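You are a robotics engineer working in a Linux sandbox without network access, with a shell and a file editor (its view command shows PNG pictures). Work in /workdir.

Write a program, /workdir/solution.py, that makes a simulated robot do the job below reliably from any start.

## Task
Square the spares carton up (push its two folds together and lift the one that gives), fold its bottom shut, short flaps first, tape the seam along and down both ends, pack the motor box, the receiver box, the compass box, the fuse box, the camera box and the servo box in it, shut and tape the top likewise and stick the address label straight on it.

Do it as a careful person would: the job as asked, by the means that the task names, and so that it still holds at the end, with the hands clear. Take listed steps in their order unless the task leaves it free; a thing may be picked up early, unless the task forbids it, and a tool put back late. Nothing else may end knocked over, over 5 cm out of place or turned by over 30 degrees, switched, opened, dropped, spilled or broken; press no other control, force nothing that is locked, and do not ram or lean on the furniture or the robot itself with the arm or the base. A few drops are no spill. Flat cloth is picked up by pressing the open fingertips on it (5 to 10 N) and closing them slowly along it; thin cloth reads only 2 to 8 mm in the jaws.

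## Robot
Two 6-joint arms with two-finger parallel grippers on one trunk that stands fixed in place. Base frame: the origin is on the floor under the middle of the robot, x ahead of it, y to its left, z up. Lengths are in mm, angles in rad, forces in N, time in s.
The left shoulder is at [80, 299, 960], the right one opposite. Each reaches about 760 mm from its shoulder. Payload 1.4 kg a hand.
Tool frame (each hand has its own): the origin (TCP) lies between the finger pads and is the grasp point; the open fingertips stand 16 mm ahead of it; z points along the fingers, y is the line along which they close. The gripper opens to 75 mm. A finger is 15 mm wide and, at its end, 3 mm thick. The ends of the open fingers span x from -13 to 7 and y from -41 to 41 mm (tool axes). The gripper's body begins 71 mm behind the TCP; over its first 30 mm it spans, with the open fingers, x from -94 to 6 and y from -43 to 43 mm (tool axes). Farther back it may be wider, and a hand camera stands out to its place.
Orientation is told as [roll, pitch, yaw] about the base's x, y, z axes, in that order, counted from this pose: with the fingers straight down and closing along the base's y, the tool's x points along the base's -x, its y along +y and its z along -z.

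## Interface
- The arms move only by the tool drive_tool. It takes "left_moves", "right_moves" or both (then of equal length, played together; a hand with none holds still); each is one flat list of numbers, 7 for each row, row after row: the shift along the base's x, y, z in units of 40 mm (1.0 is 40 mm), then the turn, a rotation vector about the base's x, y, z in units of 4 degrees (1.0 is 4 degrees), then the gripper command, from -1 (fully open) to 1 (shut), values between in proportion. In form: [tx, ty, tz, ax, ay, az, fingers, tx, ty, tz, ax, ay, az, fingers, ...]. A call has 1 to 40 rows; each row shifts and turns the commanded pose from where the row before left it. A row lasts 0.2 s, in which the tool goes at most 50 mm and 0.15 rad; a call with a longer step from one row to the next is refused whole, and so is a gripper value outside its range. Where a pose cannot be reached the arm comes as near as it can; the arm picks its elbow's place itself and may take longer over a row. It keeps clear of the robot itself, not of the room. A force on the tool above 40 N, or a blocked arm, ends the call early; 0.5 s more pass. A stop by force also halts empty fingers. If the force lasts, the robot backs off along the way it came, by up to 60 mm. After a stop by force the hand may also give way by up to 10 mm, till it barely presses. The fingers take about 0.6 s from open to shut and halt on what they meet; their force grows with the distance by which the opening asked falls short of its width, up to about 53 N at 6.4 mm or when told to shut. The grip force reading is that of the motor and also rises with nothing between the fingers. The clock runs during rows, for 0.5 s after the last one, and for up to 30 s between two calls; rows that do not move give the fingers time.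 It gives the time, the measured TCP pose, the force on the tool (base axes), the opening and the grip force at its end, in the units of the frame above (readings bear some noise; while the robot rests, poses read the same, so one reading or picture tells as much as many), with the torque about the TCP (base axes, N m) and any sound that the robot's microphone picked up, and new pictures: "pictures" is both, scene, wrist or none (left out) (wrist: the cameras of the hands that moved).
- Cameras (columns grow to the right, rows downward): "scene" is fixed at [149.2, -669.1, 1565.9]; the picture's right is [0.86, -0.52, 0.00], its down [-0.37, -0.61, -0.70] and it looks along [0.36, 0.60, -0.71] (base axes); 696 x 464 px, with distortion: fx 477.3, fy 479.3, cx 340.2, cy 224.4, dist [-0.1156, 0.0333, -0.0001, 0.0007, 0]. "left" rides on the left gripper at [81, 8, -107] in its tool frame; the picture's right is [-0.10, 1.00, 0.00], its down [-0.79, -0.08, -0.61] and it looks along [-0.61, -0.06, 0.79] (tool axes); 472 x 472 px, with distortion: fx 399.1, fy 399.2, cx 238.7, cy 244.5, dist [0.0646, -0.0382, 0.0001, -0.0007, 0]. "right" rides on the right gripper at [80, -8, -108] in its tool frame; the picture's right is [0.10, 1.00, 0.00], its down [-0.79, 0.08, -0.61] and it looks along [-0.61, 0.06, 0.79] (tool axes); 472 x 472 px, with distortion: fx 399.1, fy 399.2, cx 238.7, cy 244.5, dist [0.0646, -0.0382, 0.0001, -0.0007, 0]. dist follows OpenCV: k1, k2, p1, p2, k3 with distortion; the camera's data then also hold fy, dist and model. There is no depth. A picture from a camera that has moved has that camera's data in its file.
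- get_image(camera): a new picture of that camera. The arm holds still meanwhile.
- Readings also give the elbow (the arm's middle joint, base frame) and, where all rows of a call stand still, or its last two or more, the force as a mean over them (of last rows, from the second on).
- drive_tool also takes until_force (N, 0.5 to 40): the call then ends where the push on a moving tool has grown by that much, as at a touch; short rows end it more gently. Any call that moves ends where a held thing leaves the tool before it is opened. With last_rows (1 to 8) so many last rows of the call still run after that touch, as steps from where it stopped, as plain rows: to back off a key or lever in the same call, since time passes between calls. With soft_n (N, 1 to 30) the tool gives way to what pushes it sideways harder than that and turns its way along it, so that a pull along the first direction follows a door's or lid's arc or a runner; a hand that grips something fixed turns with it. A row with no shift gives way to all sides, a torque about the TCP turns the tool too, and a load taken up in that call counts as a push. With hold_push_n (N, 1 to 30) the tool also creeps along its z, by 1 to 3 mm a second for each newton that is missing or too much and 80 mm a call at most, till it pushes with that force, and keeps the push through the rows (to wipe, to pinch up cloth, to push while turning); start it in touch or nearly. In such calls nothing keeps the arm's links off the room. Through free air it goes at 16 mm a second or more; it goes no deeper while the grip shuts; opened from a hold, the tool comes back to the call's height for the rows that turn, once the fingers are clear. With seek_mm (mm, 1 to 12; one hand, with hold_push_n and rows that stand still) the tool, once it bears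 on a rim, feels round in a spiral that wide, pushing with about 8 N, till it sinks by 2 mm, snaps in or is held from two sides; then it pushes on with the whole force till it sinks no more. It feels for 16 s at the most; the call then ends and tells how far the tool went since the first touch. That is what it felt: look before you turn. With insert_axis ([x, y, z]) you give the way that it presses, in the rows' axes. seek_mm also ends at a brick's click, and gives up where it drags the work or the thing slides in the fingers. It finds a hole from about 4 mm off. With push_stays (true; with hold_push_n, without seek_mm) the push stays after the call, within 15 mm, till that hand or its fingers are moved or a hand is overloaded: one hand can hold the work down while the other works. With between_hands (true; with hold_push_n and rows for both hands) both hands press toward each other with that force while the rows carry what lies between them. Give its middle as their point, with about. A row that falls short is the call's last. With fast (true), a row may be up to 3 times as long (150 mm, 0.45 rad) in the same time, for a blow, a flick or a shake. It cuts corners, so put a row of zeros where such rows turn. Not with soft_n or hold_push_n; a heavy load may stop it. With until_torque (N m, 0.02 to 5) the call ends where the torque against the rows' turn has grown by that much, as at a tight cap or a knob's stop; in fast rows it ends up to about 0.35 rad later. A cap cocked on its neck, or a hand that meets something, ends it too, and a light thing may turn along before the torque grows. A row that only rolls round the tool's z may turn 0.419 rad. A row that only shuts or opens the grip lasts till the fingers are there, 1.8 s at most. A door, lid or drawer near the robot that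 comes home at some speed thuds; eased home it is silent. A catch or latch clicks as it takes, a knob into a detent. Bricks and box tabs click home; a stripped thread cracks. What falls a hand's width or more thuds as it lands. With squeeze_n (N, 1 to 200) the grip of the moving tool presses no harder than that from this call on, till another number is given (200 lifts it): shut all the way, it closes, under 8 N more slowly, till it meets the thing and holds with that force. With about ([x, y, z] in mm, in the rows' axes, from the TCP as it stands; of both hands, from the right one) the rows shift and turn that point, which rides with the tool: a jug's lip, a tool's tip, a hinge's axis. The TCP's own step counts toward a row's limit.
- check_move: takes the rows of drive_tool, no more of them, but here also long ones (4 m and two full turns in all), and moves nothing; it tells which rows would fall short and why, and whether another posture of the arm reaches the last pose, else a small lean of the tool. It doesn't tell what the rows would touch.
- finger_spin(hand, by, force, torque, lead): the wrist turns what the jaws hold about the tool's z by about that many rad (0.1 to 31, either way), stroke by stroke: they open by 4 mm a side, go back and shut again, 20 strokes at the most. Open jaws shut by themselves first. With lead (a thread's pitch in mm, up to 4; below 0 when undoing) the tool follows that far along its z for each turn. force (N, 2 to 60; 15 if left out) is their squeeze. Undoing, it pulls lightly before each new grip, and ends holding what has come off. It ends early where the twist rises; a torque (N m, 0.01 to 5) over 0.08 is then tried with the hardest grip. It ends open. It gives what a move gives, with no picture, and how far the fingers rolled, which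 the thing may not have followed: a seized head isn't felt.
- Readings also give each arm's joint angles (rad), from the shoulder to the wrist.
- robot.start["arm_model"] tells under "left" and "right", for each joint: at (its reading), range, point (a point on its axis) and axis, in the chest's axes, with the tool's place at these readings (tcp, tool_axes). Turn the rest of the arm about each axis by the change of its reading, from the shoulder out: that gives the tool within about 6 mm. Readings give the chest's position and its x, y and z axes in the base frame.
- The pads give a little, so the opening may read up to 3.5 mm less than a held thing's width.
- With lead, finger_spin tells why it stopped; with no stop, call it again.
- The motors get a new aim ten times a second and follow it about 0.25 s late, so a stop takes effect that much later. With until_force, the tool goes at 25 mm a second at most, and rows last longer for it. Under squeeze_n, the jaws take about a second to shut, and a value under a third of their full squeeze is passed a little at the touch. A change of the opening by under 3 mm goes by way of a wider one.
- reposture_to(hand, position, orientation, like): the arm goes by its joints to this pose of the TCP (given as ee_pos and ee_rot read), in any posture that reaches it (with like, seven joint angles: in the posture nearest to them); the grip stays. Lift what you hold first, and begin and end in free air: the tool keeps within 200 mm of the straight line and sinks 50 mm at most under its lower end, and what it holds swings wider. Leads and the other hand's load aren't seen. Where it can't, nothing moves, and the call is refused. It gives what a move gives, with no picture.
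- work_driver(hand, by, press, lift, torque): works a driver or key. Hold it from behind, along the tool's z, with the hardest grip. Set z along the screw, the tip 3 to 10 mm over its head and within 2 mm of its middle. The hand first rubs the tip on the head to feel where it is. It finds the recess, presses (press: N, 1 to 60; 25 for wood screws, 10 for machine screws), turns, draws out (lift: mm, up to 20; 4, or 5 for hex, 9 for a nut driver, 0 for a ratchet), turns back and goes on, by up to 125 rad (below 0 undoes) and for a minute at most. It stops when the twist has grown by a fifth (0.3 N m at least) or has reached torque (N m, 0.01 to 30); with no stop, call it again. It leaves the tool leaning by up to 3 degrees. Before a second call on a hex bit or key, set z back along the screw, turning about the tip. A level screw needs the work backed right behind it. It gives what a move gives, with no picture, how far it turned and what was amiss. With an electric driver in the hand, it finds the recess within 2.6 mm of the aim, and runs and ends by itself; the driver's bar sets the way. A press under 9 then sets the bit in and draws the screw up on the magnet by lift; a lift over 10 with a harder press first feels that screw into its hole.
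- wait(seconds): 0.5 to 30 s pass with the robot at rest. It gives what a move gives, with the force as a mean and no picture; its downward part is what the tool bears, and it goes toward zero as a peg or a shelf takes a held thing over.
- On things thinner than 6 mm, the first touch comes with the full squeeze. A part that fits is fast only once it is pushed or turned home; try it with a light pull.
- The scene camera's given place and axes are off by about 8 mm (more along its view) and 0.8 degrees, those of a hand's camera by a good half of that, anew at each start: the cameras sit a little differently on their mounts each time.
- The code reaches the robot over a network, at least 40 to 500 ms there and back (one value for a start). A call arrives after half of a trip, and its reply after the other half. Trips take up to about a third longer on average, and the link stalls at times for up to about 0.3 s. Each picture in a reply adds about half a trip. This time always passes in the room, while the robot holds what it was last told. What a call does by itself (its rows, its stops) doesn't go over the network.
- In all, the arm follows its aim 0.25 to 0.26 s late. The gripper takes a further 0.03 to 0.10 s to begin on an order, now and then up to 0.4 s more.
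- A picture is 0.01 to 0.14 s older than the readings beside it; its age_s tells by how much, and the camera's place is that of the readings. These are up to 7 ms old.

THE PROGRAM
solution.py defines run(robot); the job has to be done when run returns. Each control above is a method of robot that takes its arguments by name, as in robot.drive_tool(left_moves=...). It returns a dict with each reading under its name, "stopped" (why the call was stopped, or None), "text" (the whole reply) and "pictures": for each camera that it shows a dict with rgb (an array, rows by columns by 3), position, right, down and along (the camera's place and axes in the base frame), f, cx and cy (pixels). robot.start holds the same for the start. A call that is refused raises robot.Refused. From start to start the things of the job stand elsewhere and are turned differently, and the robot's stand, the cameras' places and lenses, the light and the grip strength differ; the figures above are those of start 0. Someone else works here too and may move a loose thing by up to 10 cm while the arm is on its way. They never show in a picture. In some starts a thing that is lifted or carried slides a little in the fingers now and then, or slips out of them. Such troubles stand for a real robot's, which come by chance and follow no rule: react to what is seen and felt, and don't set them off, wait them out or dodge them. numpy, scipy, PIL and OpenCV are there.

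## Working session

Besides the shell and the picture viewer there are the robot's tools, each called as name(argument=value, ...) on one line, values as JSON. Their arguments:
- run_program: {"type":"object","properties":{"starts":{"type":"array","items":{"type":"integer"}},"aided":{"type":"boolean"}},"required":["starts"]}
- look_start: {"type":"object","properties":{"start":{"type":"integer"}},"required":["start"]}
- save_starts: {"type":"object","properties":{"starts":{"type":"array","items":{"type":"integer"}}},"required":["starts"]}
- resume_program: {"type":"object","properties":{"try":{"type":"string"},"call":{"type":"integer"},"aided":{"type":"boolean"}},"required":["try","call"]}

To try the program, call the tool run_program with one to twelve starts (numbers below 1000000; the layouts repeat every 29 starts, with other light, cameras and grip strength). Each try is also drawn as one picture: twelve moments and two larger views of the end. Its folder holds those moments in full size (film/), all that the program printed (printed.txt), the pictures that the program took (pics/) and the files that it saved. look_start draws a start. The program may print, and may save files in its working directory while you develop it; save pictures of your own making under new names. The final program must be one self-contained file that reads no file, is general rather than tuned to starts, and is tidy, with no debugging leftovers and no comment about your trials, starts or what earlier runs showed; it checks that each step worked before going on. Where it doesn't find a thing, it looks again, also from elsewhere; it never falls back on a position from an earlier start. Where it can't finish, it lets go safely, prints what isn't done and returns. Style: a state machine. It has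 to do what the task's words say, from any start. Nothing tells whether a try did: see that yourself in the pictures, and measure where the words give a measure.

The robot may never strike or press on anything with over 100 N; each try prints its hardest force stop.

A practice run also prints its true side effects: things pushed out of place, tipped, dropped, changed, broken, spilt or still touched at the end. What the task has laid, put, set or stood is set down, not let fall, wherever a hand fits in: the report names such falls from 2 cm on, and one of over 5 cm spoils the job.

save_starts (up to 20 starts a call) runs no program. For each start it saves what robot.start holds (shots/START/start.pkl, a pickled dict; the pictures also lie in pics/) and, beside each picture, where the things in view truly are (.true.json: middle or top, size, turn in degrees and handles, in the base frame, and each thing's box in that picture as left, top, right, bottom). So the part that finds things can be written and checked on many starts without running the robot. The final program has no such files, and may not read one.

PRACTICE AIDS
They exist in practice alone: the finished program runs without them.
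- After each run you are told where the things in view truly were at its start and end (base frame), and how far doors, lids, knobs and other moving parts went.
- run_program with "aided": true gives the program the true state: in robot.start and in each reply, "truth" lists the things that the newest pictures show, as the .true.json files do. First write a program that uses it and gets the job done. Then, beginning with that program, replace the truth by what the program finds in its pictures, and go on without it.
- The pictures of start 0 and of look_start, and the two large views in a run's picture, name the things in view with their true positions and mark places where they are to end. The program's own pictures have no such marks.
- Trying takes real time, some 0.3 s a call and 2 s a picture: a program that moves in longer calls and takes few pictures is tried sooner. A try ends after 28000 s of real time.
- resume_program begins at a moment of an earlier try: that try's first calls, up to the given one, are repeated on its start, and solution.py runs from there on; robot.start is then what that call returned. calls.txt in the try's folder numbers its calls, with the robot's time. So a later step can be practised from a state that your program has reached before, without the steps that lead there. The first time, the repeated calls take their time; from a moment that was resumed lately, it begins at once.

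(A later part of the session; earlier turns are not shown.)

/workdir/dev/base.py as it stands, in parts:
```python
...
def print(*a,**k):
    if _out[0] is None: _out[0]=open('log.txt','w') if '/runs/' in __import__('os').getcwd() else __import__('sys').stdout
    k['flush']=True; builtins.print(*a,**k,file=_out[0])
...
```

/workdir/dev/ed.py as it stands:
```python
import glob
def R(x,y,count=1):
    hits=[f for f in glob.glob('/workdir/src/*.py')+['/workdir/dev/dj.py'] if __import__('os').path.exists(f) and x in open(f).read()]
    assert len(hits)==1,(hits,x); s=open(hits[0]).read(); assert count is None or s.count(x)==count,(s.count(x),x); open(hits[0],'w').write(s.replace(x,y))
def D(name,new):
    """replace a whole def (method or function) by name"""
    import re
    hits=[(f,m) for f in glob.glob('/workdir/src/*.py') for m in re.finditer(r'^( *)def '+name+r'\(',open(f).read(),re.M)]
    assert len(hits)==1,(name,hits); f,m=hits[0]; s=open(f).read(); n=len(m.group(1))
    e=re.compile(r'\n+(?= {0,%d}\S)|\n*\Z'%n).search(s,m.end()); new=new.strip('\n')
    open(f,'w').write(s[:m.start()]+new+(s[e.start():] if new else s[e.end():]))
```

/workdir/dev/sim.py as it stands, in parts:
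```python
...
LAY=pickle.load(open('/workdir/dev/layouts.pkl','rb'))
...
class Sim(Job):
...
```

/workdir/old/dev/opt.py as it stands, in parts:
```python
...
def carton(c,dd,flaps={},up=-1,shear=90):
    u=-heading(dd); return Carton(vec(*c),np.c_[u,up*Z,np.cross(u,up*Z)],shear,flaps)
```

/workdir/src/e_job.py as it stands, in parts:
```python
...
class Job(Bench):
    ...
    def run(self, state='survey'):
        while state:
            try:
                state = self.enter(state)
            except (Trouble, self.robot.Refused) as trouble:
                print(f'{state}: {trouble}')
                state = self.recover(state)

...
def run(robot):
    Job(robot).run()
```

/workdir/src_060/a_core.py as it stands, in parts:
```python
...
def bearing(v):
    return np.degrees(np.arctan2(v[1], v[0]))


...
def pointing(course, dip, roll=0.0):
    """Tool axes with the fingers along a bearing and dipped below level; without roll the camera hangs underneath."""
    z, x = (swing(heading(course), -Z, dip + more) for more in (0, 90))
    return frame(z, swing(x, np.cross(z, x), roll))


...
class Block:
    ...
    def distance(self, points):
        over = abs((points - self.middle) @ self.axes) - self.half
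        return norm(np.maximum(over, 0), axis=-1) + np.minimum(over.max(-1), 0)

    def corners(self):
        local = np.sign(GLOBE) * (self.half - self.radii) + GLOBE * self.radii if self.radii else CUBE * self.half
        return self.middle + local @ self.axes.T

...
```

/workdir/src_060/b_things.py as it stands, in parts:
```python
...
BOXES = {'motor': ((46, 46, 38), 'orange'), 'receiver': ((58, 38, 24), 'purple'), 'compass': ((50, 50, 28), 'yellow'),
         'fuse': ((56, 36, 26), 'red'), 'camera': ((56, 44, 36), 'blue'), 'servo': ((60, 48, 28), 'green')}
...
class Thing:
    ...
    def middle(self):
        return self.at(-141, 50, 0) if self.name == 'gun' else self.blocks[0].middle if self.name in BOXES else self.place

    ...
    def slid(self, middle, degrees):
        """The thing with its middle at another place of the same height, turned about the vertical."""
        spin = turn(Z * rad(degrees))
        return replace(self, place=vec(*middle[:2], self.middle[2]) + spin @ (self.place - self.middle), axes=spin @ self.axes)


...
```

```bash
cd /workdir && python3 - <<'E'
import sys; sys.path.insert(0,'dev')
from ed import *
R("- 30 * far - 25 * seam","- 30 * far - 16 * seam")
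R("pointing(carton.seam + skew, 11, 90)","pointing(carton.seam + skew, 12, 90)")
R("        self.visits, self.failures = Counter(), Counter()\n","        self.mishaps = Trouble, robot.Refused, ValueError, LookupError\n        self.visits, self.failures = Counter(), Counter()\n")
R("except (Trouble, self.robot.Refused) as trouble","except self.mishaps as trouble")
R("suppress(Trouble, self.robot.Refused)","suppress(*self.mishaps)",2)
E
cat > dev/syn.py <<'E'
"""kinematic dry runs on mixed layouts: syn.py from to"""
import sys; sys.path.insert(0,'/workdir/dev')
from sim import *
def front(L): return min(b.corners()[:,0].min()+25*(k=='carton') for k in ('carton','gun',*BOXES) for b in L[k].blocks)
G=np.array(list(product(np.linspace(-1,1,5),repeat=3)))
def pts(t): return np.concatenate([b.middle+(G*b.half)@b.axes.T for b in t.blocks])
def gap(a,b): return min(min(x.distance(pts(b)).min() for x in a.blocks),min(x.distance(pts(a)).min() for x in b.blocks))
def make(n):
    g=np.random.default_rng(n)
    while True:
        B=LAY[g.integers(29)]; F=front(B); s=B['sheet']; L={'sheet':s.slid(s.place+(g.uniform(-15,15),g.uniform(-60,60),0),g.uniform(-5,5))}
        def borrow(k,O,j,a): t=O[k]; return t.slid(t.middle+(F-front(O),0,0)+g.uniform(-j,j,3),g.uniform(-a,a))
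        O=LAY[g.integers(29)]; ok=True
        for k in ('gun','feeder','carton',*BOXES):
            for _ in range(60):
                t=borrow(k,O,*{'gun':(20,5),'feeder':(40,15)}[k]) if k in('gun','feeder') else borrow(k,LAY[g.integers(29)],30,180 if k in BOXES or g.random()<.3 else 15)
                if pts(t)[:,0].min()>F-25*(k=='carton')-5 and t.middle[0]<max(F+420,600)and t.middle[0]<745 and abs(t.middle[1])<600 and all(gap(t,o)>(25 if k in BOXES else 12) for o in L.values()) and (k!='feeder' or abs(bearing(t.axes[:,0]))<40): L[k]=t; break
            else: ok=False; break
        if ok: return L
def one(n):
    j=Sim(n%29); j.lay=L=make(n); j.random=np.random.default_rng(n); j.run()
    f=lambda k:f"{L[k].place[0]:.0f},{L[k].place[1]:.0f},{bearing(L[k].axes[:,0]):.0f}"
    return '\n'.join([f"{n}: s {f('sheet')} c {f('carton')} g {f('gun')} f {f('feeder')} t={j.t:.0f} skew={j.label_skew}",*j.out]) if j.out else f'{n} fine'
if __name__=='__main__':
    with Pool(int(os.environ.get('P',2))) as p:
        for r in p.imap(one,range(*map(int,sys.argv[1:3])) if len(sys.argv)==3 else map(int,sys.argv[1:])): builtins.print(r,flush=True)
E
timeout 570 python3 dev/syn.py 0 28 > /tmp/syn1.txt; grep -c fine /tmp/syn1.txt; grep -v fine /tmp/syn1.txt | cut -c1-150
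```

```text
16
0: s 711,-77,-10 c 502,56,-75 g 685,-394,13 f 488,-513,-24 t=48 skew=None
  !! park_gun: no room to grip the gun
5: s 722,-121,4 c 459,135,-92 g 585,-212,5 f 527,-321,-37 t=911 skew=0
  open_carton:280 right feeder -13 body 10/31
  fold_long_flaps:346 right feeder 9 rod 3/5
  fold_long_flaps:347 right feeder -3 rod 6/7
  slow plan turn_for_label 7s
  turn_for_label:342 right feeder 1 rod 0/7
7: s 770,92,4 c 519,174,5 g 642,-393,14 f 485,-551,-16 t=964 skew=5
  peel_label:641 right gap (-4, 'fore', 0)/2
  peel_label:647 right gap (-3, 'fore', 4)/17
8: s 707,-38,8 c 480,97,-90 g 631,-253,9 f 527,-424,-14 t=925 skew=5
  fold_long_flaps:473 arms (3, 'fbase', 'tip', 3)/7
9: s 789,136,2 c 540,34,-101 g 680,-318,14 f 555,-521,-12 t=917 skew=0
  fold_long_flaps:473 arms (-1, 'fbase', 'finger', 1)/7
  fold_long_flaps:473 arms (7, 'fbase', 'finger', 1)/7
10: s 621,68,-6 c 370,47,-75 g 572,-242,15 f 388,-364,7 t=48 skew=None
  !! park_gun: no room to grip the gun
11: s 667,-20,-9 c 342,46,-105 g 534,-288,6 f 482,-431,-29 t=881 skew=-25
  pack:204 left limit -0.16 row 6/8 [236 417 740] q[43 16 140 27 2 -25]
  pack:204 left limit -0.08 row 0/4 [236 417 740] q[43 16 140 27 2 -25]
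  fold_long_flaps:378 left limit -0.03 row 6/13 [347 68 866] q[-27 -3 155 -20 -15 -40]
    goal right [420 -374 826] q[10 32 159 -61 -59 118] m-0.01 (20, 'fbase', 0) (89, 'upper', 0)
  !! peel_label: a place is out of reach of the right arm
15: s 768,40,3 c 543,124,-75 g 649,-264,8 f 468,-370,-13 t=48 skew=None
  !! park_gun: no room to grip the gun
18: s 743,68,2 c 502,142,2 g 601,-241,11 f 504,-410,7 t=917 skew=5
  slow plan square_carton 6s
  fold_long_flaps:473 arms (-1, 'fbase', 'finger', 2)/7
  fold_long_flaps:473 arms (7, 'fbase', 'finger', 3)/7
21: s 757,115,3 c 467,88,-92 g 653,-236,6 f 490,-410,13 t=59 skew=None
    goal right [446 -327 918] q[-35 5 109 44 15 -123] m-0.08 (89, 'upper', 0) (83, 'upper', 0)
  !! park_gun: a place is out of reach of the right arm
23: s 724,-56,1 c 521,92,-74 g 667,-239,7 f 504,-410,-28 t=939 skew=-15
  slow plan square_carton 5s
25: s 603,-63,-1 c 396,-19,-88 g 583,-325,5 f 584,-441,-10 t=943 skew=0
  stand_carton:342 left motor 11 cam 0/6
  fold_long_flaps carton-sheet [23 23 15]
  fold_long_flaps:346 right sheet -4 wrist 3/5
  fold_long_flaps:347 right sheet -13 wrist 7/8
  turn_for_label carton-sheet [15 38 70]
  turn_for_label:342 right sheet -8 wrist 0/7
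  turn_for_label:346 right sheet 13 wrist 0/7
```

```bash
cd /workdir; ls; wc -l src/*.py; diff -r src src_060 | head -150
```

```text
dev
log.txt
old
pics
runs
shots
solution.py
solution_060.py
src
src_051
src_052
src_057
src_059
src_060
start0
v
   488 src/a_core.py
   168 src/b_things.py
   313 src/c_sight.py
   279 src/d_bench.py
   703 src/e_job.py
  1951 total
Binary files src/__pycache__/d_bench.cpython-313.pyc and src_060/__pycache__/d_bench.cpython-313.pyc differ
Binary files src/__pycache__/e_job.cpython-313.pyc and src_060/__pycache__/e_job.cpython-313.pyc differ
diff -r src/d_bench.py src_060/d_bench.py
200c200
<     def best_grip(self, side, thing, grips, *but):
---
>     def best_grip(self, side, thing, grips):
204c204
<         slack = self.slack(side, aims, self.obstacles(thing.name, *but) + self.overhangs())
---
>         slack = self.slack(side, aims, self.obstacles(thing.name) + self.overhangs())
diff -r src/e_job.py src_060/e_job.py
10c10
< BOX_LINE, BOX_PLACE = 310.0, vec(410, 380, TABLE)
---
> BOX_LINE = 310.0
70d69
<         self.mishaps = Trouble, robot.Refused, ValueError, LookupError
81c80
<             except self.mishaps as trouble:
---
>             except (Trouble, self.robot.Refused) as trouble:
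98c97
<         with suppress(*self.mishaps):
---
>         with suppress(Trouble, self.robot.Refused):
102c101
<                 with suppress(*self.mishaps):
---
>                 with suppress(Trouble, self.robot.Refused):
190c189
<         edge = [norm(goal.place - BOX_PLACE) for goal in goals]
---
>         edge = [norm(goal.place[:2] - (410, 380)) for goal in goals]
195,196c194,195
<         def free(box, *but):
<             return self.best_grip('left', self.things[box], box_grips(box), *but)[0] > 2
---
>         def free(box):
>             return self.best_grip('left', self.things[box], box_grips(box))[0] > 2
200,201d198
<             if not free(name, *BOXES):
<                 return self.drag(name)
207,222d203
<     def drag(self, name):
<         """Draws a box that cannot be gripped where it lies toward the open, with the fingertips on its top."""
<         box, blocks = self.things[name], self.obstacles(name)
<         top = vec(*box.middle[:2], 2 * box.middle[2] - TABLE)
<         course = bearing(top - self.left.chain.foot)
<         spots = [top - short * heading(course) for short in range(0, 36, 3)]
<         aims = [Aim.touching(spot, Z, pointing(course, dip, roll)) for spot, dip, roll in product(spots, range(60, 15, -3), (0, -95, 95))
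<                 if box.blocks[0].distance(spot - 9 * Z) < -3]
<         aim = aims[np.argmax(np.minimum(self.slack('left', aims, blocks), 2))]
<         way = max((75 * heading(bearing(BOX_PLACE - top) + aside) for aside in (0, 25, -25, 50, -50)),
<                   key=lambda way: min(45, *(b.distance(box.middle + way) for b in blocks)))
<         self.travel(left=aim.shifted(35 * Z + way / 8))
<         self.home_in('left')
<         self.things[name] = box.slid(box.middle + way / 2, 0)
<         self.move(speed=40, left=[aim.shifted(12 * Z), aim, aim.pushing(-3 * Z), aim.shifted(way).pushing(-3 * Z), aim.shifted(way), aim.shifted(way + 50 * Z)])
< 
665c646
<         goal = Thing('label', top + 2 * Z - 30 * far - 16 * seam, np.column_stack([seam, -far, Z]))
---
>         goal = Thing('label', top + 2 * Z - 30 * far - 25 * seam, np.column_stack([seam, -far, Z]))
668c649
<         aim = Aim.at(flat.spot + 9 * Z, pointing(carton.seam + skew, 12, 90), point=flat.point)
---
>         aim = Aim.at(flat.spot + 9 * Z, pointing(carton.seam + skew, 11, 90), point=flat.point)
```

```bash
cd /workdir; cat src/a_core.py
```

```text
"""Erects, packs, tapes and labels the spares carton with two soft arms. Lengths in mm, forces in N."""
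import re
from collections import Counter
from contextlib import suppress
from dataclasses import dataclass, field, replace
from functools import cached_property
from itertools import product

import cv2
import numpy as np
from numpy import cos, sin, radians as rad
from numpy.linalg import norm
from scipy.ndimage import map_coordinates
from scipy.optimize import least_squares
from scipy.spatial.transform import Rotation

# ---------------------------------------------------------------- geometry

X, Y, Z = np.eye(3)
SIDE = {'left': 1.0, 'right': -1.0}
OTHER = {'left': 'right', 'right': 'left'}
TABLE = 740.0


class Trouble(Exception):
    """A step did not work out."""


def vec(*values):
    return np.array(values, float)


def unit(v):
    return np.asarray(v, float) / norm(v)


def turn(rotvec):
    return Rotation.from_rotvec(rotvec).as_matrix()


def turn_of(matrix):
    return Rotation.from_matrix(matrix).as_rotvec()


def heading(degrees):
    return vec(cos(rad(degrees)), sin(rad(degrees)), 0)


def bearing(v):
    return np.degrees(np.arctan2(v[1], v[0]))


def wrap(degrees, period=360):
    return (degrees + period / 2) % period - period / 2


def swing(start, toward, degrees):
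    """The direction `start` turned by so many degrees toward the perpendicular direction `toward`."""
    return start * cos(rad(degrees)) + toward * sin(rad(degrees))


def frame(z, x):
    z = unit(z)
    x = unit(x - z * (x @ z))
    return np.column_stack([x, np.cross(z, x), z])


def pointing(course, dip, roll=0.0):
    """Tool axes with the fingers along a bearing and dipped below level; without roll the camera hangs underneath."""
    z, x = (swing(heading(course), -Z, dip + more) for more in (0, 90))
    return frame(z, swing(x, np.cross(z, x), roll))


def about(axis, angles):
    """Rotation matrices about a coordinate axis, for an array of angles."""
    i, j = (axis + 1) % 3, (axis + 2) % 3
    out = np.zeros(np.shape(angles) + (3, 3))
    out[..., axis, axis] = 1
    out[..., i, i] = out[..., j, j] = cos(angles)
    out[..., j, i] = sin(angles)
    out[..., i, j] = -sin(angles)
    return out


CUBE = np.array(list(product((-1.0, 1.0), repeat=3)))
LATTICE = np.array(list(product(np.linspace(-1, 1, 7), repeat=3)))
GLOBE = np.array([swing(heading(a), Z, e) for a in range(9, 360, 18) for e in (-89, -45, -1, 1, 45, 89)])


@dataclass
class Block:
    """A cuboid: its middle, its axes as columns, its half sizes, its colour and the radii by which it is rounded."""
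    middle: np.ndarray
    axes: np.ndarray
    half: np.ndarray
    tint: str = ''
    radii: tuple = ()

    def distance(self, points):
        over = abs((points - self.middle) @ self.axes) - self.half
        return norm(np.maximum(over, 0), axis=-1) + np.minimum(over.max(-1), 0)

    def corners(self):
        local = np.sign(GLOBE) * (self.half - self.radii) + GLOBE * self.radii if self.radii else CUBE * self.half
        return self.middle + local @ self.axes.T

    def hides(self, eye, points):
        start, rays = (eye - self.middle) @ self.axes, (points - eye) @ self.axes + 1e-9
        near, far = np.sort([(-self.half - start) / rays, (self.half - start) / rays], axis=0)
        return np.maximum(near.max(-1), 0) < np.minimum(far.min(-1), 1 - 2 / norm(rays, axis=-1))


def block(middle, size, tint='', radii=()):
    return Block(vec(*middle), np.eye(3), vec(*size) / 2, tint, radii)


# ---------------------------------------------------------------- the arms

JOINT_LOW = vec(-2.55, -1.536, 0.44, -1.536, -1.536, -2.059)
JOINT_HIGH = vec(2.55, 2.059, 3.054, 1.536, 1.536, 2.059)
STIFFNESS = vec(80, 80, 80, 10, 10, 10) * 1000
FRICTION = rad([0.2, 0.33, 0.42, 0.2, 0.3, 0.25])
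STRIDE = vec(450, 450, 400, 260, 200, 150)
FLANGE = np.array([[0, 0, 1], [0, 1, 0], [-1, 0, 0.]])
TIP = vec(-3, 0, 16)
TRUNK = [block((0, 0, 832), (344, 910, 104)), *(block((60, 300 * sign, 920), (140, 130, 70)) for sign in (1, -1))]
FINGER_BALLS = [(x, y, z, r) for z, y, r, xs in [(12, 1, 4, (-9, 3)), (-4, 2, 6, (-16, -7, 1)), (-22, 4, 8, (-25, -13, -1)),
                                                 (-42, 7, 11, (-38, -21, -4)), (-63, 13, 14, (-80, -55, -31, -7))] for x in xs]


class Chain:
    """The links of an arm, given the errors of its six joint readings, of its foot's place and of its foot's tilt."""

    def __init__(self, side, errors=np.zeros(11)):
        self.side, self.offsets = side, errors[..., :6]
        self.foot = vec(60, 300 * SIDE[side], 960) + errors[..., 6:9]
        self.stand = about(0, errors[..., 9]) @ about(1, errors[..., 10])

    def links(self, q):
        """Places and axes of the shoulder, elbow, both wrist joints and the tool, for one or many postures."""
        q = np.moveaxis(q + self.offsets, -1, 0)
        base = self.stand @ about(2, q[0])
        upper = base @ about(1, q[1])
        fore = upper @ about(1, q[2] - np.pi / 2)
        wrist = fore @ about(1, q[3])
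        hand = wrist @ about(2, q[4]) @ about(0, q[5])
        axes = [upper, fore, wrist, hand, hand @ FLANGE]
        places = [self.foot + base @ vec(20, 0, 0)]
        for matrix, step in zip(axes, [(0, 0, 264), (245, 0, 60), (74, 0, 0), (166.35, 0, -44)]):
            places.append(places[-1] + matrix @ vec(*step))
        return places, axes

    def tool(self, q):
        places, axes = self.links(q)
        return places[-1], axes[-1]

    def posture(self, place, axes):
        """The joint readings for one or many tool poses, and the margin to the arm's limits (below zero: out of reach)."""
        w = np.moveaxis((place - 166.35 * axes[..., 2] - 44 * axes[..., 0] - self.foot) @ self.stand, -1, 0)
        yaw = np.arctan2(w[1], w[0])
        m = np.moveaxis(about(2, -yaw) @ self.stand.T @ axes @ FLANGE.T, (-2, -1), (0, 1))
        pitch = (np.arctan2(-m[2, 0], m[0, 0]) + 2) % (2 * np.pi) - 2
        r, z = np.hypot(w[0], w[1]) - 20 - 74 * cos(pitch), w[2] + 74 * sin(pitch)
        upper, fore, reach = 264.0, np.hypot(245, 60), np.hypot(r, z)
        bend = np.arccos(np.clip((reach ** 2 - upper ** 2 - fore ** 2) / (2 * upper * fore), -1, 1))
        shoulder = np.arctan2(r, z) - np.arctan2(fore * sin(bend), upper + fore * cos(bend))
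        elbow = bend + np.arctan2(60, 245)
        q = np.stack([yaw, shoulder, elbow, pitch - shoulder - elbow + np.pi / 2,
                      np.arcsin(np.clip(m[1, 0], -1, 1)), np.arctan2(-m[1, 2], m[1, 1])], -1) - self.offsets
        return q, np.minimum(joint_margin(q), (upper + fore - reach - 4) / 100)

    def torques(self, q, point, force):
        """What the joints must give, in one or many postures, for a force that is exerted at a point of the tool frame."""
        places, axes = self.links(q)
        spot, level = places[-1] + axes[-1] @ point, axes[0][..., 1]
        joints = zip([self.foot, *places[:4], places[3]], [Z, level, level, level, axes[2][..., 2], axes[3][..., 0]])
        return np.stack([np.cross(shaft, spot - pivot) @ force for pivot, shaft in joints], -1)

    def balls(self, q, opening, extra=()):
        """Balls (middles, radii) that cover the arm, and what it holds, in each of the postures q."""
        hand = [(x, s * (opening / 2 + y), z, r) for x, y, z, r in FINGER_BALLS for s in (1, -1)]
        hand += [(x, y, -85, 16) for x in (-78, -44, -10) for y in (-28, 28)]
        hand += [(-44, 0, z, 31) for z in (-110, -145, -180)]
        hand += [(x, 8 * SIDE[self.side], -112, r) for x, r in [(5, 7), (25, 7), (45, 7), (65, 7), (86, 18)]]
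        groups = [[(0, 0, z, r) for z, r in [(60, 50), (120, 34), (160, 34), (200, 34), (264, 52)]],
                  [(x, 0, 60, r) for x, r in [(35, 42), (95, 30), (140, 30), (185, 30), (245, 44)]],
                  [(40, 0, 45, 30), (74, 0, 65, 36)], [], hand + list(extra)]
        groups = [np.reshape(group, (-1, 4)) for group in groups]
        middles = [place[:, None] + group[:, :3] @ matrix.swapaxes(1, 2)
                   for place, matrix, group in zip(*self.links(np.atleast_2d(q)), groups)]
        return np.concatenate(middles, 1), np.concatenate(groups)[:, 3]


def joint_margin(q):
    return np.minimum(q - JOINT_LOW, JOINT_HIGH - q).min(-1)


@dataclass
class Aim:
    """Where a tool is to be, how far it is open, the force that it is to exert at a point of its frame, and how fast it may come."""
    place: np.ndarray
    axes: np.ndarray
    opening: float = 0.0
    force: np.ndarray = field(default_factory=lambda: np.zeros(3))
    point: np.ndarray = field(default_factory=lambda: TIP)
    speed: float = np.inf

    @staticmethod
    def at(spot, axes, opening=0.0, force=(0, 0, 0), point=TIP):
        return Aim(spot - axes @ point, axes, opening, vec(*force), point)

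    @staticmethod
    def touching(spot, normal, axes, press=0.0, opening=0.0):
        """The fingertips' foremost corner on a surface with the given outward normal."""
        x, y, _ = normal @ axes
        return Aim.at(spot, axes, opening, -press * normal, TIP - vec(8 * np.clip(3 * x, -1, 1), 2 * y + opening / 2 * np.clip(10 * y, -1, 1), 0))

    @property
    def spot(self):
        return self.place + self.axes @ self.point

    def shifted(self, by):
        return replace(self, place=self.place + by, force=np.zeros(3))

    def backed(self, distance):
        return self.shifted(-distance * self.axes[:, 2])

    def opened(self, opening):
        return replace(self, opening=opening)

    def pushing(self, force):
        return replace(self, force=force)

    def gently(self):
        return replace(self, speed=25)

    def toward(self, goal, share):
        axes = turn(turn_of(goal.axes @ self.axes.T) * share) @ self.axes
        start = self.place + self.axes @ goal.point
        return Aim.at(start + (goal.spot - start) * share, axes, goal.opening,
                      self.force + (goal.force - self.force) * share, goal.point)


@dataclass
class Load:
    """What a hand holds: its weight, its centre of mass and balls that cover it, in the tool frame."""
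    weight: float = 0.0
    middle: np.ndarray = field(default_factory=lambda: np.zeros(3))
    balls: tuple = ()


class Arm:
    """One arm: its readings, what it was last told, and its chain of links as drawn and as it truly is."""

    def __init__(self, side, reply):
        self.side = side
        self.chain = self.nominal = Chain(side)
        self.load = Load()
        self.read(reply)
        self.adopt_reading()

    def read(self, reply):
        a, s = reply[self.side + '_joint angles'], -SIDE[self.side]
        self.joints = vec(s * a[0], a[1], a[3], a[4], -s * (a[5] - np.pi / 2), s * a[6])
        self.force = vec(*reply[self.side + '_ft_force'])
        self.width = reply[self.side + '_width']
        self.squeeze = reply[self.side + '_grip_force']

    def adopt_reading(self):
        """Goes on from where the arm is: after a stop the robot takes the measured pose as its command."""
        self.aim, self.wanted, self.drag = self.now(), self.joints, np.zeros(6)
        self.told = self.nominal.tool(self.motors(self.aim)[0])

    def now(self):
        return self.aim_of(self.joints, 0.0 if self.squeeze > 3 else self.width)

    def aim_of(self, q, opening):
        return Aim(*self.chain.tool(q), opening)

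    def posture(self, aim):
        return self.chain.posture(aim.place, aim.axes)[0]

    def motors(self, aim):
        """The joint command with which the soft arm rests at the aim, and its margin to the limits."""
        q, margin = self.chain.posture(aim.place, aim.axes)
        loads = [(aim.point, aim.force), (self.load.middle, self.load.weight * Z)]
        command = q + sum(self.chain.torques(q, point, force) / STIFFNESS for point, force in loads if force.any())
        return command, np.minimum(margin, joint_margin(command))

    def step(self, aim):
        """The shift and turn that take the arm on to the aim, with a lead against its joints' friction."""
        q = self.motors(aim)[0]
        self.drag = np.clip(self.drag + q - self.wanted, -FRICTION, FRICTION)
        place, axes = self.nominal.tool(np.clip(q + self.drag, JOINT_LOW + 0.005, JOINT_HIGH - 0.005))
        step = np.r_[place - self.told[0], turn_of(axes @ self.told[1].T)]
        self.told, self.wanted, self.aim = (place, axes), q, aim
        return step

    def learn_droop(self, share):
        """Takes a share of what the hand lacks of its aim, in free air, into the commands from now on."""
        aim, now = self.aim_of(self.posture(self.aim), 0), self.now()
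        shift, angle = aim.place - now.place, turn_of(aim.axes @ now.axes.T)
        if norm(shift) > 10 and (self.force + self.load.weight * Z) @ unit(shift) < -6:
            raise Trouble(f'the {self.side} hand has met something')
        self.told = self.told[0] - share * shift, turn(-share * angle) @ self.told[1]

    def reached(self):
        """Where the aim's spot has truly got to."""
        return replace(self.now(), point=self.aim.point).spot

    def margin(self, aim):
        """How far the command for an aim stays from the joints' limits and from the trunk; below zero it cannot be given."""
        q, margin = self.motors(aim)
        middles, radii = self.nominal.balls(q, aim.opening)
        room = np.min([(b.distance(middles) - radii)[:, 5:].min(1) for b in TRUNK], 0)
        return np.minimum(margin, room.reshape(np.shape(margin)) / 100)

    def room(self, aim, blocks):
        """How far the arm stays from its limits and, but for its fingers, from the table and the blocks."""
        middles, radii = self.chain.balls(self.posture(aim), aim.opening)
        gaps = np.min([middles[..., 2] - TABLE, *(b.distance(middles) for b in blocks)], 0) - radii
        return np.minimum(150 * self.margin(aim), gaps[:, radii > 10].min(1))

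    def eased(self, aim, most=45, margin=0.04):
        """The aim, pitched about its spot by as little as brings it within reach."""
        axis, tried = np.cross(Z, heading(np.degrees(self.posture(aim)[0]))), []
        for degrees in sorted(range(-most, most + 1), key=abs):
            pitched = Aim.at(aim.spot, turn(axis * rad(degrees)) @ aim.axes, aim.opening, aim.force, aim.point)
            tried.append((self.margin(pitched), pitched))
            if tried[-1][0] >= margin:
                break
        return max(tried, key=lambda pair: pair[0])[1]


class Mover:
    """Drives both arms along straight lines or along planned ways round the things on the table."""

    def __init__(self, robot):
        self.robot = robot
        self.arms = {side: Arm(side, robot.start) for side in SIDE}
        self.left, self.right = self.arms['left'], self.arms['right']
        self.random = np.random.default_rng(0)
        self.heard = []

    def obstacles(self):
        return TRUNK

    def send(self, **arguments):
        reply = self.robot.drive_tool(**arguments)
        for arm in self.arms.values():
            arm.read(reply)
        self.heard += (reply.get('heard') or '').replace(',', ' ').split()
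        return reply

    def play(self, rows, **options):
        """Sends rows of aims (one dict by side for each row), forty to a call."""
        moves = {side + '_moves': [] for side in rows[0]}
        for row in rows:
            steps = {side: self.arms[side].step(aim) for side, aim in row.items()}
            parts = 1 + int(max(max(norm(step[:3]) / 49, norm(step[3:]) / 0.148) for step in steps.values()))
            for side, step in steps.items():
                moves[side + '_moves'] += np.r_[step[:3] / 40 / parts, step[3:] / rad(4) / parts, 1 - row[side].opening / 37.5].tolist() * parts
        for first in range(0, max(map(len, moves.values())), 40 * 7):
            reply = self.send(**{key: numbers[first:first + 40 * 7] for key, numbers in moves.items()}, **options)
            shortfalls = np.array(re.findall(r'short by ([\d.]+) mm and ([\d.]+) rad', reply['text']), float).reshape(-1, 2)
            if reply['stopped'] or (shortfalls.sum(0) > (5, 0.07)).any():
                for side in SIDE if reply['stopped'] else rows[0]:
                    self.arms[side].adopt_reading()
                raise Trouble('a move ended early: ' + str(reply['stopped'] or 'out of reach'))

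    def rows_for(self, side, start, goal, speed):
        """How many rows a hand needs from one aim to the next, as a real number."""
        arm = self.arms[side]
        places, axes = arm.nominal.tool([arm.motors(start.toward(goal, share))[0] for share in np.linspace(0, 1, 5)])
        shift = norm(np.diff(places, axis=0), axis=1).max()
        angle = norm(turn_of(axes[1:] @ axes[:-1].swapaxes(1, 2)), axis=1).max()
        return 4 * max(shift / (min(speed, goal.speed) * 0.2), angle / min(0.135, 0.04 + speed / 1800))

    def move(self, speed=120, rest=0, squeeze=None, **ways):
        """Moves hands straight from aim to aim; two ways of equal length keep in step at every aim."""
        ways = {side: [self.arms[side].aim, *(way if isinstance(way, list) else [way])] for side, way in ways.items()}
        costs = {side: np.array([self.rows_for(side, a, b, speed) + 1e-3 for a, b in zip(way, way[1:])])
                 for side, way in ways.items()}
        if len({len(way) for way in ways.values()}) == 1:
            costs = dict.fromkeys(ways, np.max(list(costs.values()), 0))
        count = int(max(cost.sum() for cost in costs.values())) + 1
        rows = [{} for _ in range(count)]
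        for side, way in ways.items():
            marks = np.r_[0, np.cumsum(costs[side])]
            for row, t in zip(rows, np.interp(np.arange(1, count + 1) / count, marks / marks[-1], range(len(way)))):
                i = min(int(t), len(way) - 2)
                row[side] = way[i].toward(way[i + 1], t - i)
        self.play(rows + rows[-1:] * rest, **({'squeeze_n': squeeze} if squeeze else {}))

    def fingers(self, side, opening, rest=2, squeeze=None):
        self.move(rest=rest, squeeze=squeeze, **{side: self.arms[side].aim.opened(opening)})

    def gaps(self, side, q, opening, blocks, laden=True):
        """For each posture and each ball of an arm, its distance from the table, the blocks and the other arm; and the radii."""
        arm, other = self.arms[side], self.arms[OTHER[side]]
        middles, radii = arm.chain.balls(q, opening, arm.load.balls if laden else ())
        gap = middles[..., 2] - TABLE
        for b in blocks:
            gap = np.minimum(gap, b.distance(middles))
        (theirs,), sizes = other.chain.balls(other.posture(other.aim), other.aim.opening, other.load.balls)
        squares = (middles ** 2).sum(-1)[..., None] - 2 * middles @ theirs.T + (theirs ** 2).sum(-1)
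        return (np.minimum(gap, (np.sqrt(abs(squares)) - sizes - 12).min(-1)) - radii)[:, 1:], radii[1:]

    def slack(self, side, aims, blocks, laden=False):
        """For each aim, the room that the arm keeps from its limits and from the blocks; thin parts need less of it."""
        arm = self.arms[side]
        q, margin = arm.chain.posture(np.array([aim.place for aim in aims]), np.array([aim.axes for aim in aims]))
        room, within = 150 * margin, margin > 0
        gaps, radii = self.gaps(side, q[within], aims[0].opening, blocks, laden)
        room[within] = np.minimum(room[within], (gaps * (0.7 + 8 / radii)).min(1))
        return room

    def roomy(self, side, aim, blocks=(), most=30):
        """The aim, turned about its spot by as little as keeps the arm well within its limits and clear of the blocks."""
        arm, best = self.arms[side], np.zeros(3)
        for scale in most * 0.4 ** np.arange(3):
            turns = best + scale * LATTICE
            turns = turns[norm(turns, axis=1) <= most]
            room = arm.room(Aim.at(aim.spot, turn(rad(turns)) @ aim.axes, aim.opening, aim.force, aim.point), blocks)
            best = turns[np.argmax(np.minimum(room, 14) + 2 * np.minimum(room, 6) - norm(turns, axis=1) / 3)]
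        return Aim.at(aim.spot, turn(rad(best)) @ aim.axes, aim.opening, aim.force, aim.point)

    def plan(self, side, goal, room=28):
        """A way in joint space to the goal that keeps clear of everything known: two random trees, then short cuts."""
        arm, blocks = self.arms[side], self.obstacles()
        low, high = np.maximum(JOINT_LOW + 0.1, vec(-1.4, -0.7, 0.7, -9, -9, -9)), np.minimum(JOINT_HIGH - 0.1, vec(1.4, 1.3, 9, 9, 9, 9))
        ends = np.array([arm.posture(arm.aim), arm.posture(goal)])
        scale = np.maximum(STRIDE, 250 * (arm.load.weight > 2))
        at_ends = self.gaps(side, ends, goal.opening, blocks)[0]

        def free(a, b):
            q = np.linspace(a, b, int(norm((b - a) * scale) / 14) + 2)
            from_ends = norm((q[:, None] - ends) * scale, axis=-1)
            needed = np.minimum(room, (at_ends - 42 / room + room / 230 * from_ends[..., None]).min(1))
            return all((self.gaps(side, q[k::3], goal.opening, blocks)[0] >= needed[k::3]).all() for k in range(min(3, len(q))))

        way = list(ends) if free(*ends) else None
        trees = [[[ends[0]]], [[ends[1]]]]
        for attempt in range(500 if way is None else 0):
            centre = ends[0] + (ends[1] - ends[0]) * self.random.choice([0, 1, self.random.random()])
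            spread = self.random.uniform(15, 90 + attempt)
            q = np.clip(centre + spread * (self.random.normal(size=6) - vec(0, 0.6, 0.4, 0, 0, 0)) / scale, low, high)
            reached = []
            for tree in trees:
                branch = min(tree, key=lambda path: norm((path[-1] - q) * scale))
                if free(branch[-1], q):
                    tree.append(branch + [q])
                    reached.append(branch)
            if len(reached) == 2:
                way = reached[0] + [q] + reached[1][::-1]
                break
        if way is None and room > 7:
            return self.plan(side, goal, room // 2)
        if way is None:
            raise Trouble(f'no free way for the {side} arm')
        for _ in range(40):
            if len(way) > 2:
                i, j = sorted(self.random.choice(len(way) - 1, 2, replace=False))
                a, b = (way[k] + (way[k + 1] - way[k]) * self.random.choice([end, self.random.random()]) for k, end in [(i, 0), (j, 1)])
                if free(a, b):
                    way = way[:i + 1] + [a, b] + way[j + 1:]
                    way = way[:1] + [q for before, q in zip(way, way[1:]) if norm(q - before) > 1e-9]
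        steps = [q for a, b in zip(way, way[1:]) for q in np.linspace(a, b, int(norm((b - a) * scale) / 45) + 2)[1:]]
        return [arm.aim_of(q, goal.opening) for q in steps[:-1]] + [goal]

    def travel(self, **goals):
        """Takes the hands through free air to their goals, one after the other."""
        for side, goal in goals.items():
            if self.arms[side].margin(goal) < 0:
                raise Trouble(f'a place is out of reach of the {side} arm')
            if self.arms[side].aim.opening > goal.opening + 20:
                self.fingers(side, goal.opening, 1)
            self.move(speed=220, rest=2, **{side: self.plan(side, goal)})
            self.arms[side].learn_droop(0.6)

    def home_in(self, *sides):
        """Makes up for what hands in free air still lack of their aims."""
        for _ in range(2):
            astray = {side: self.arms[side].aim for side in sides if norm(self.arms[side].reached() - self.arms[side].aim.spot) > 1.5}
            for side in astray:
                self.arms[side].learn_droop(0.9)
            if astray:
                self.move(rest=1, **astray)
```

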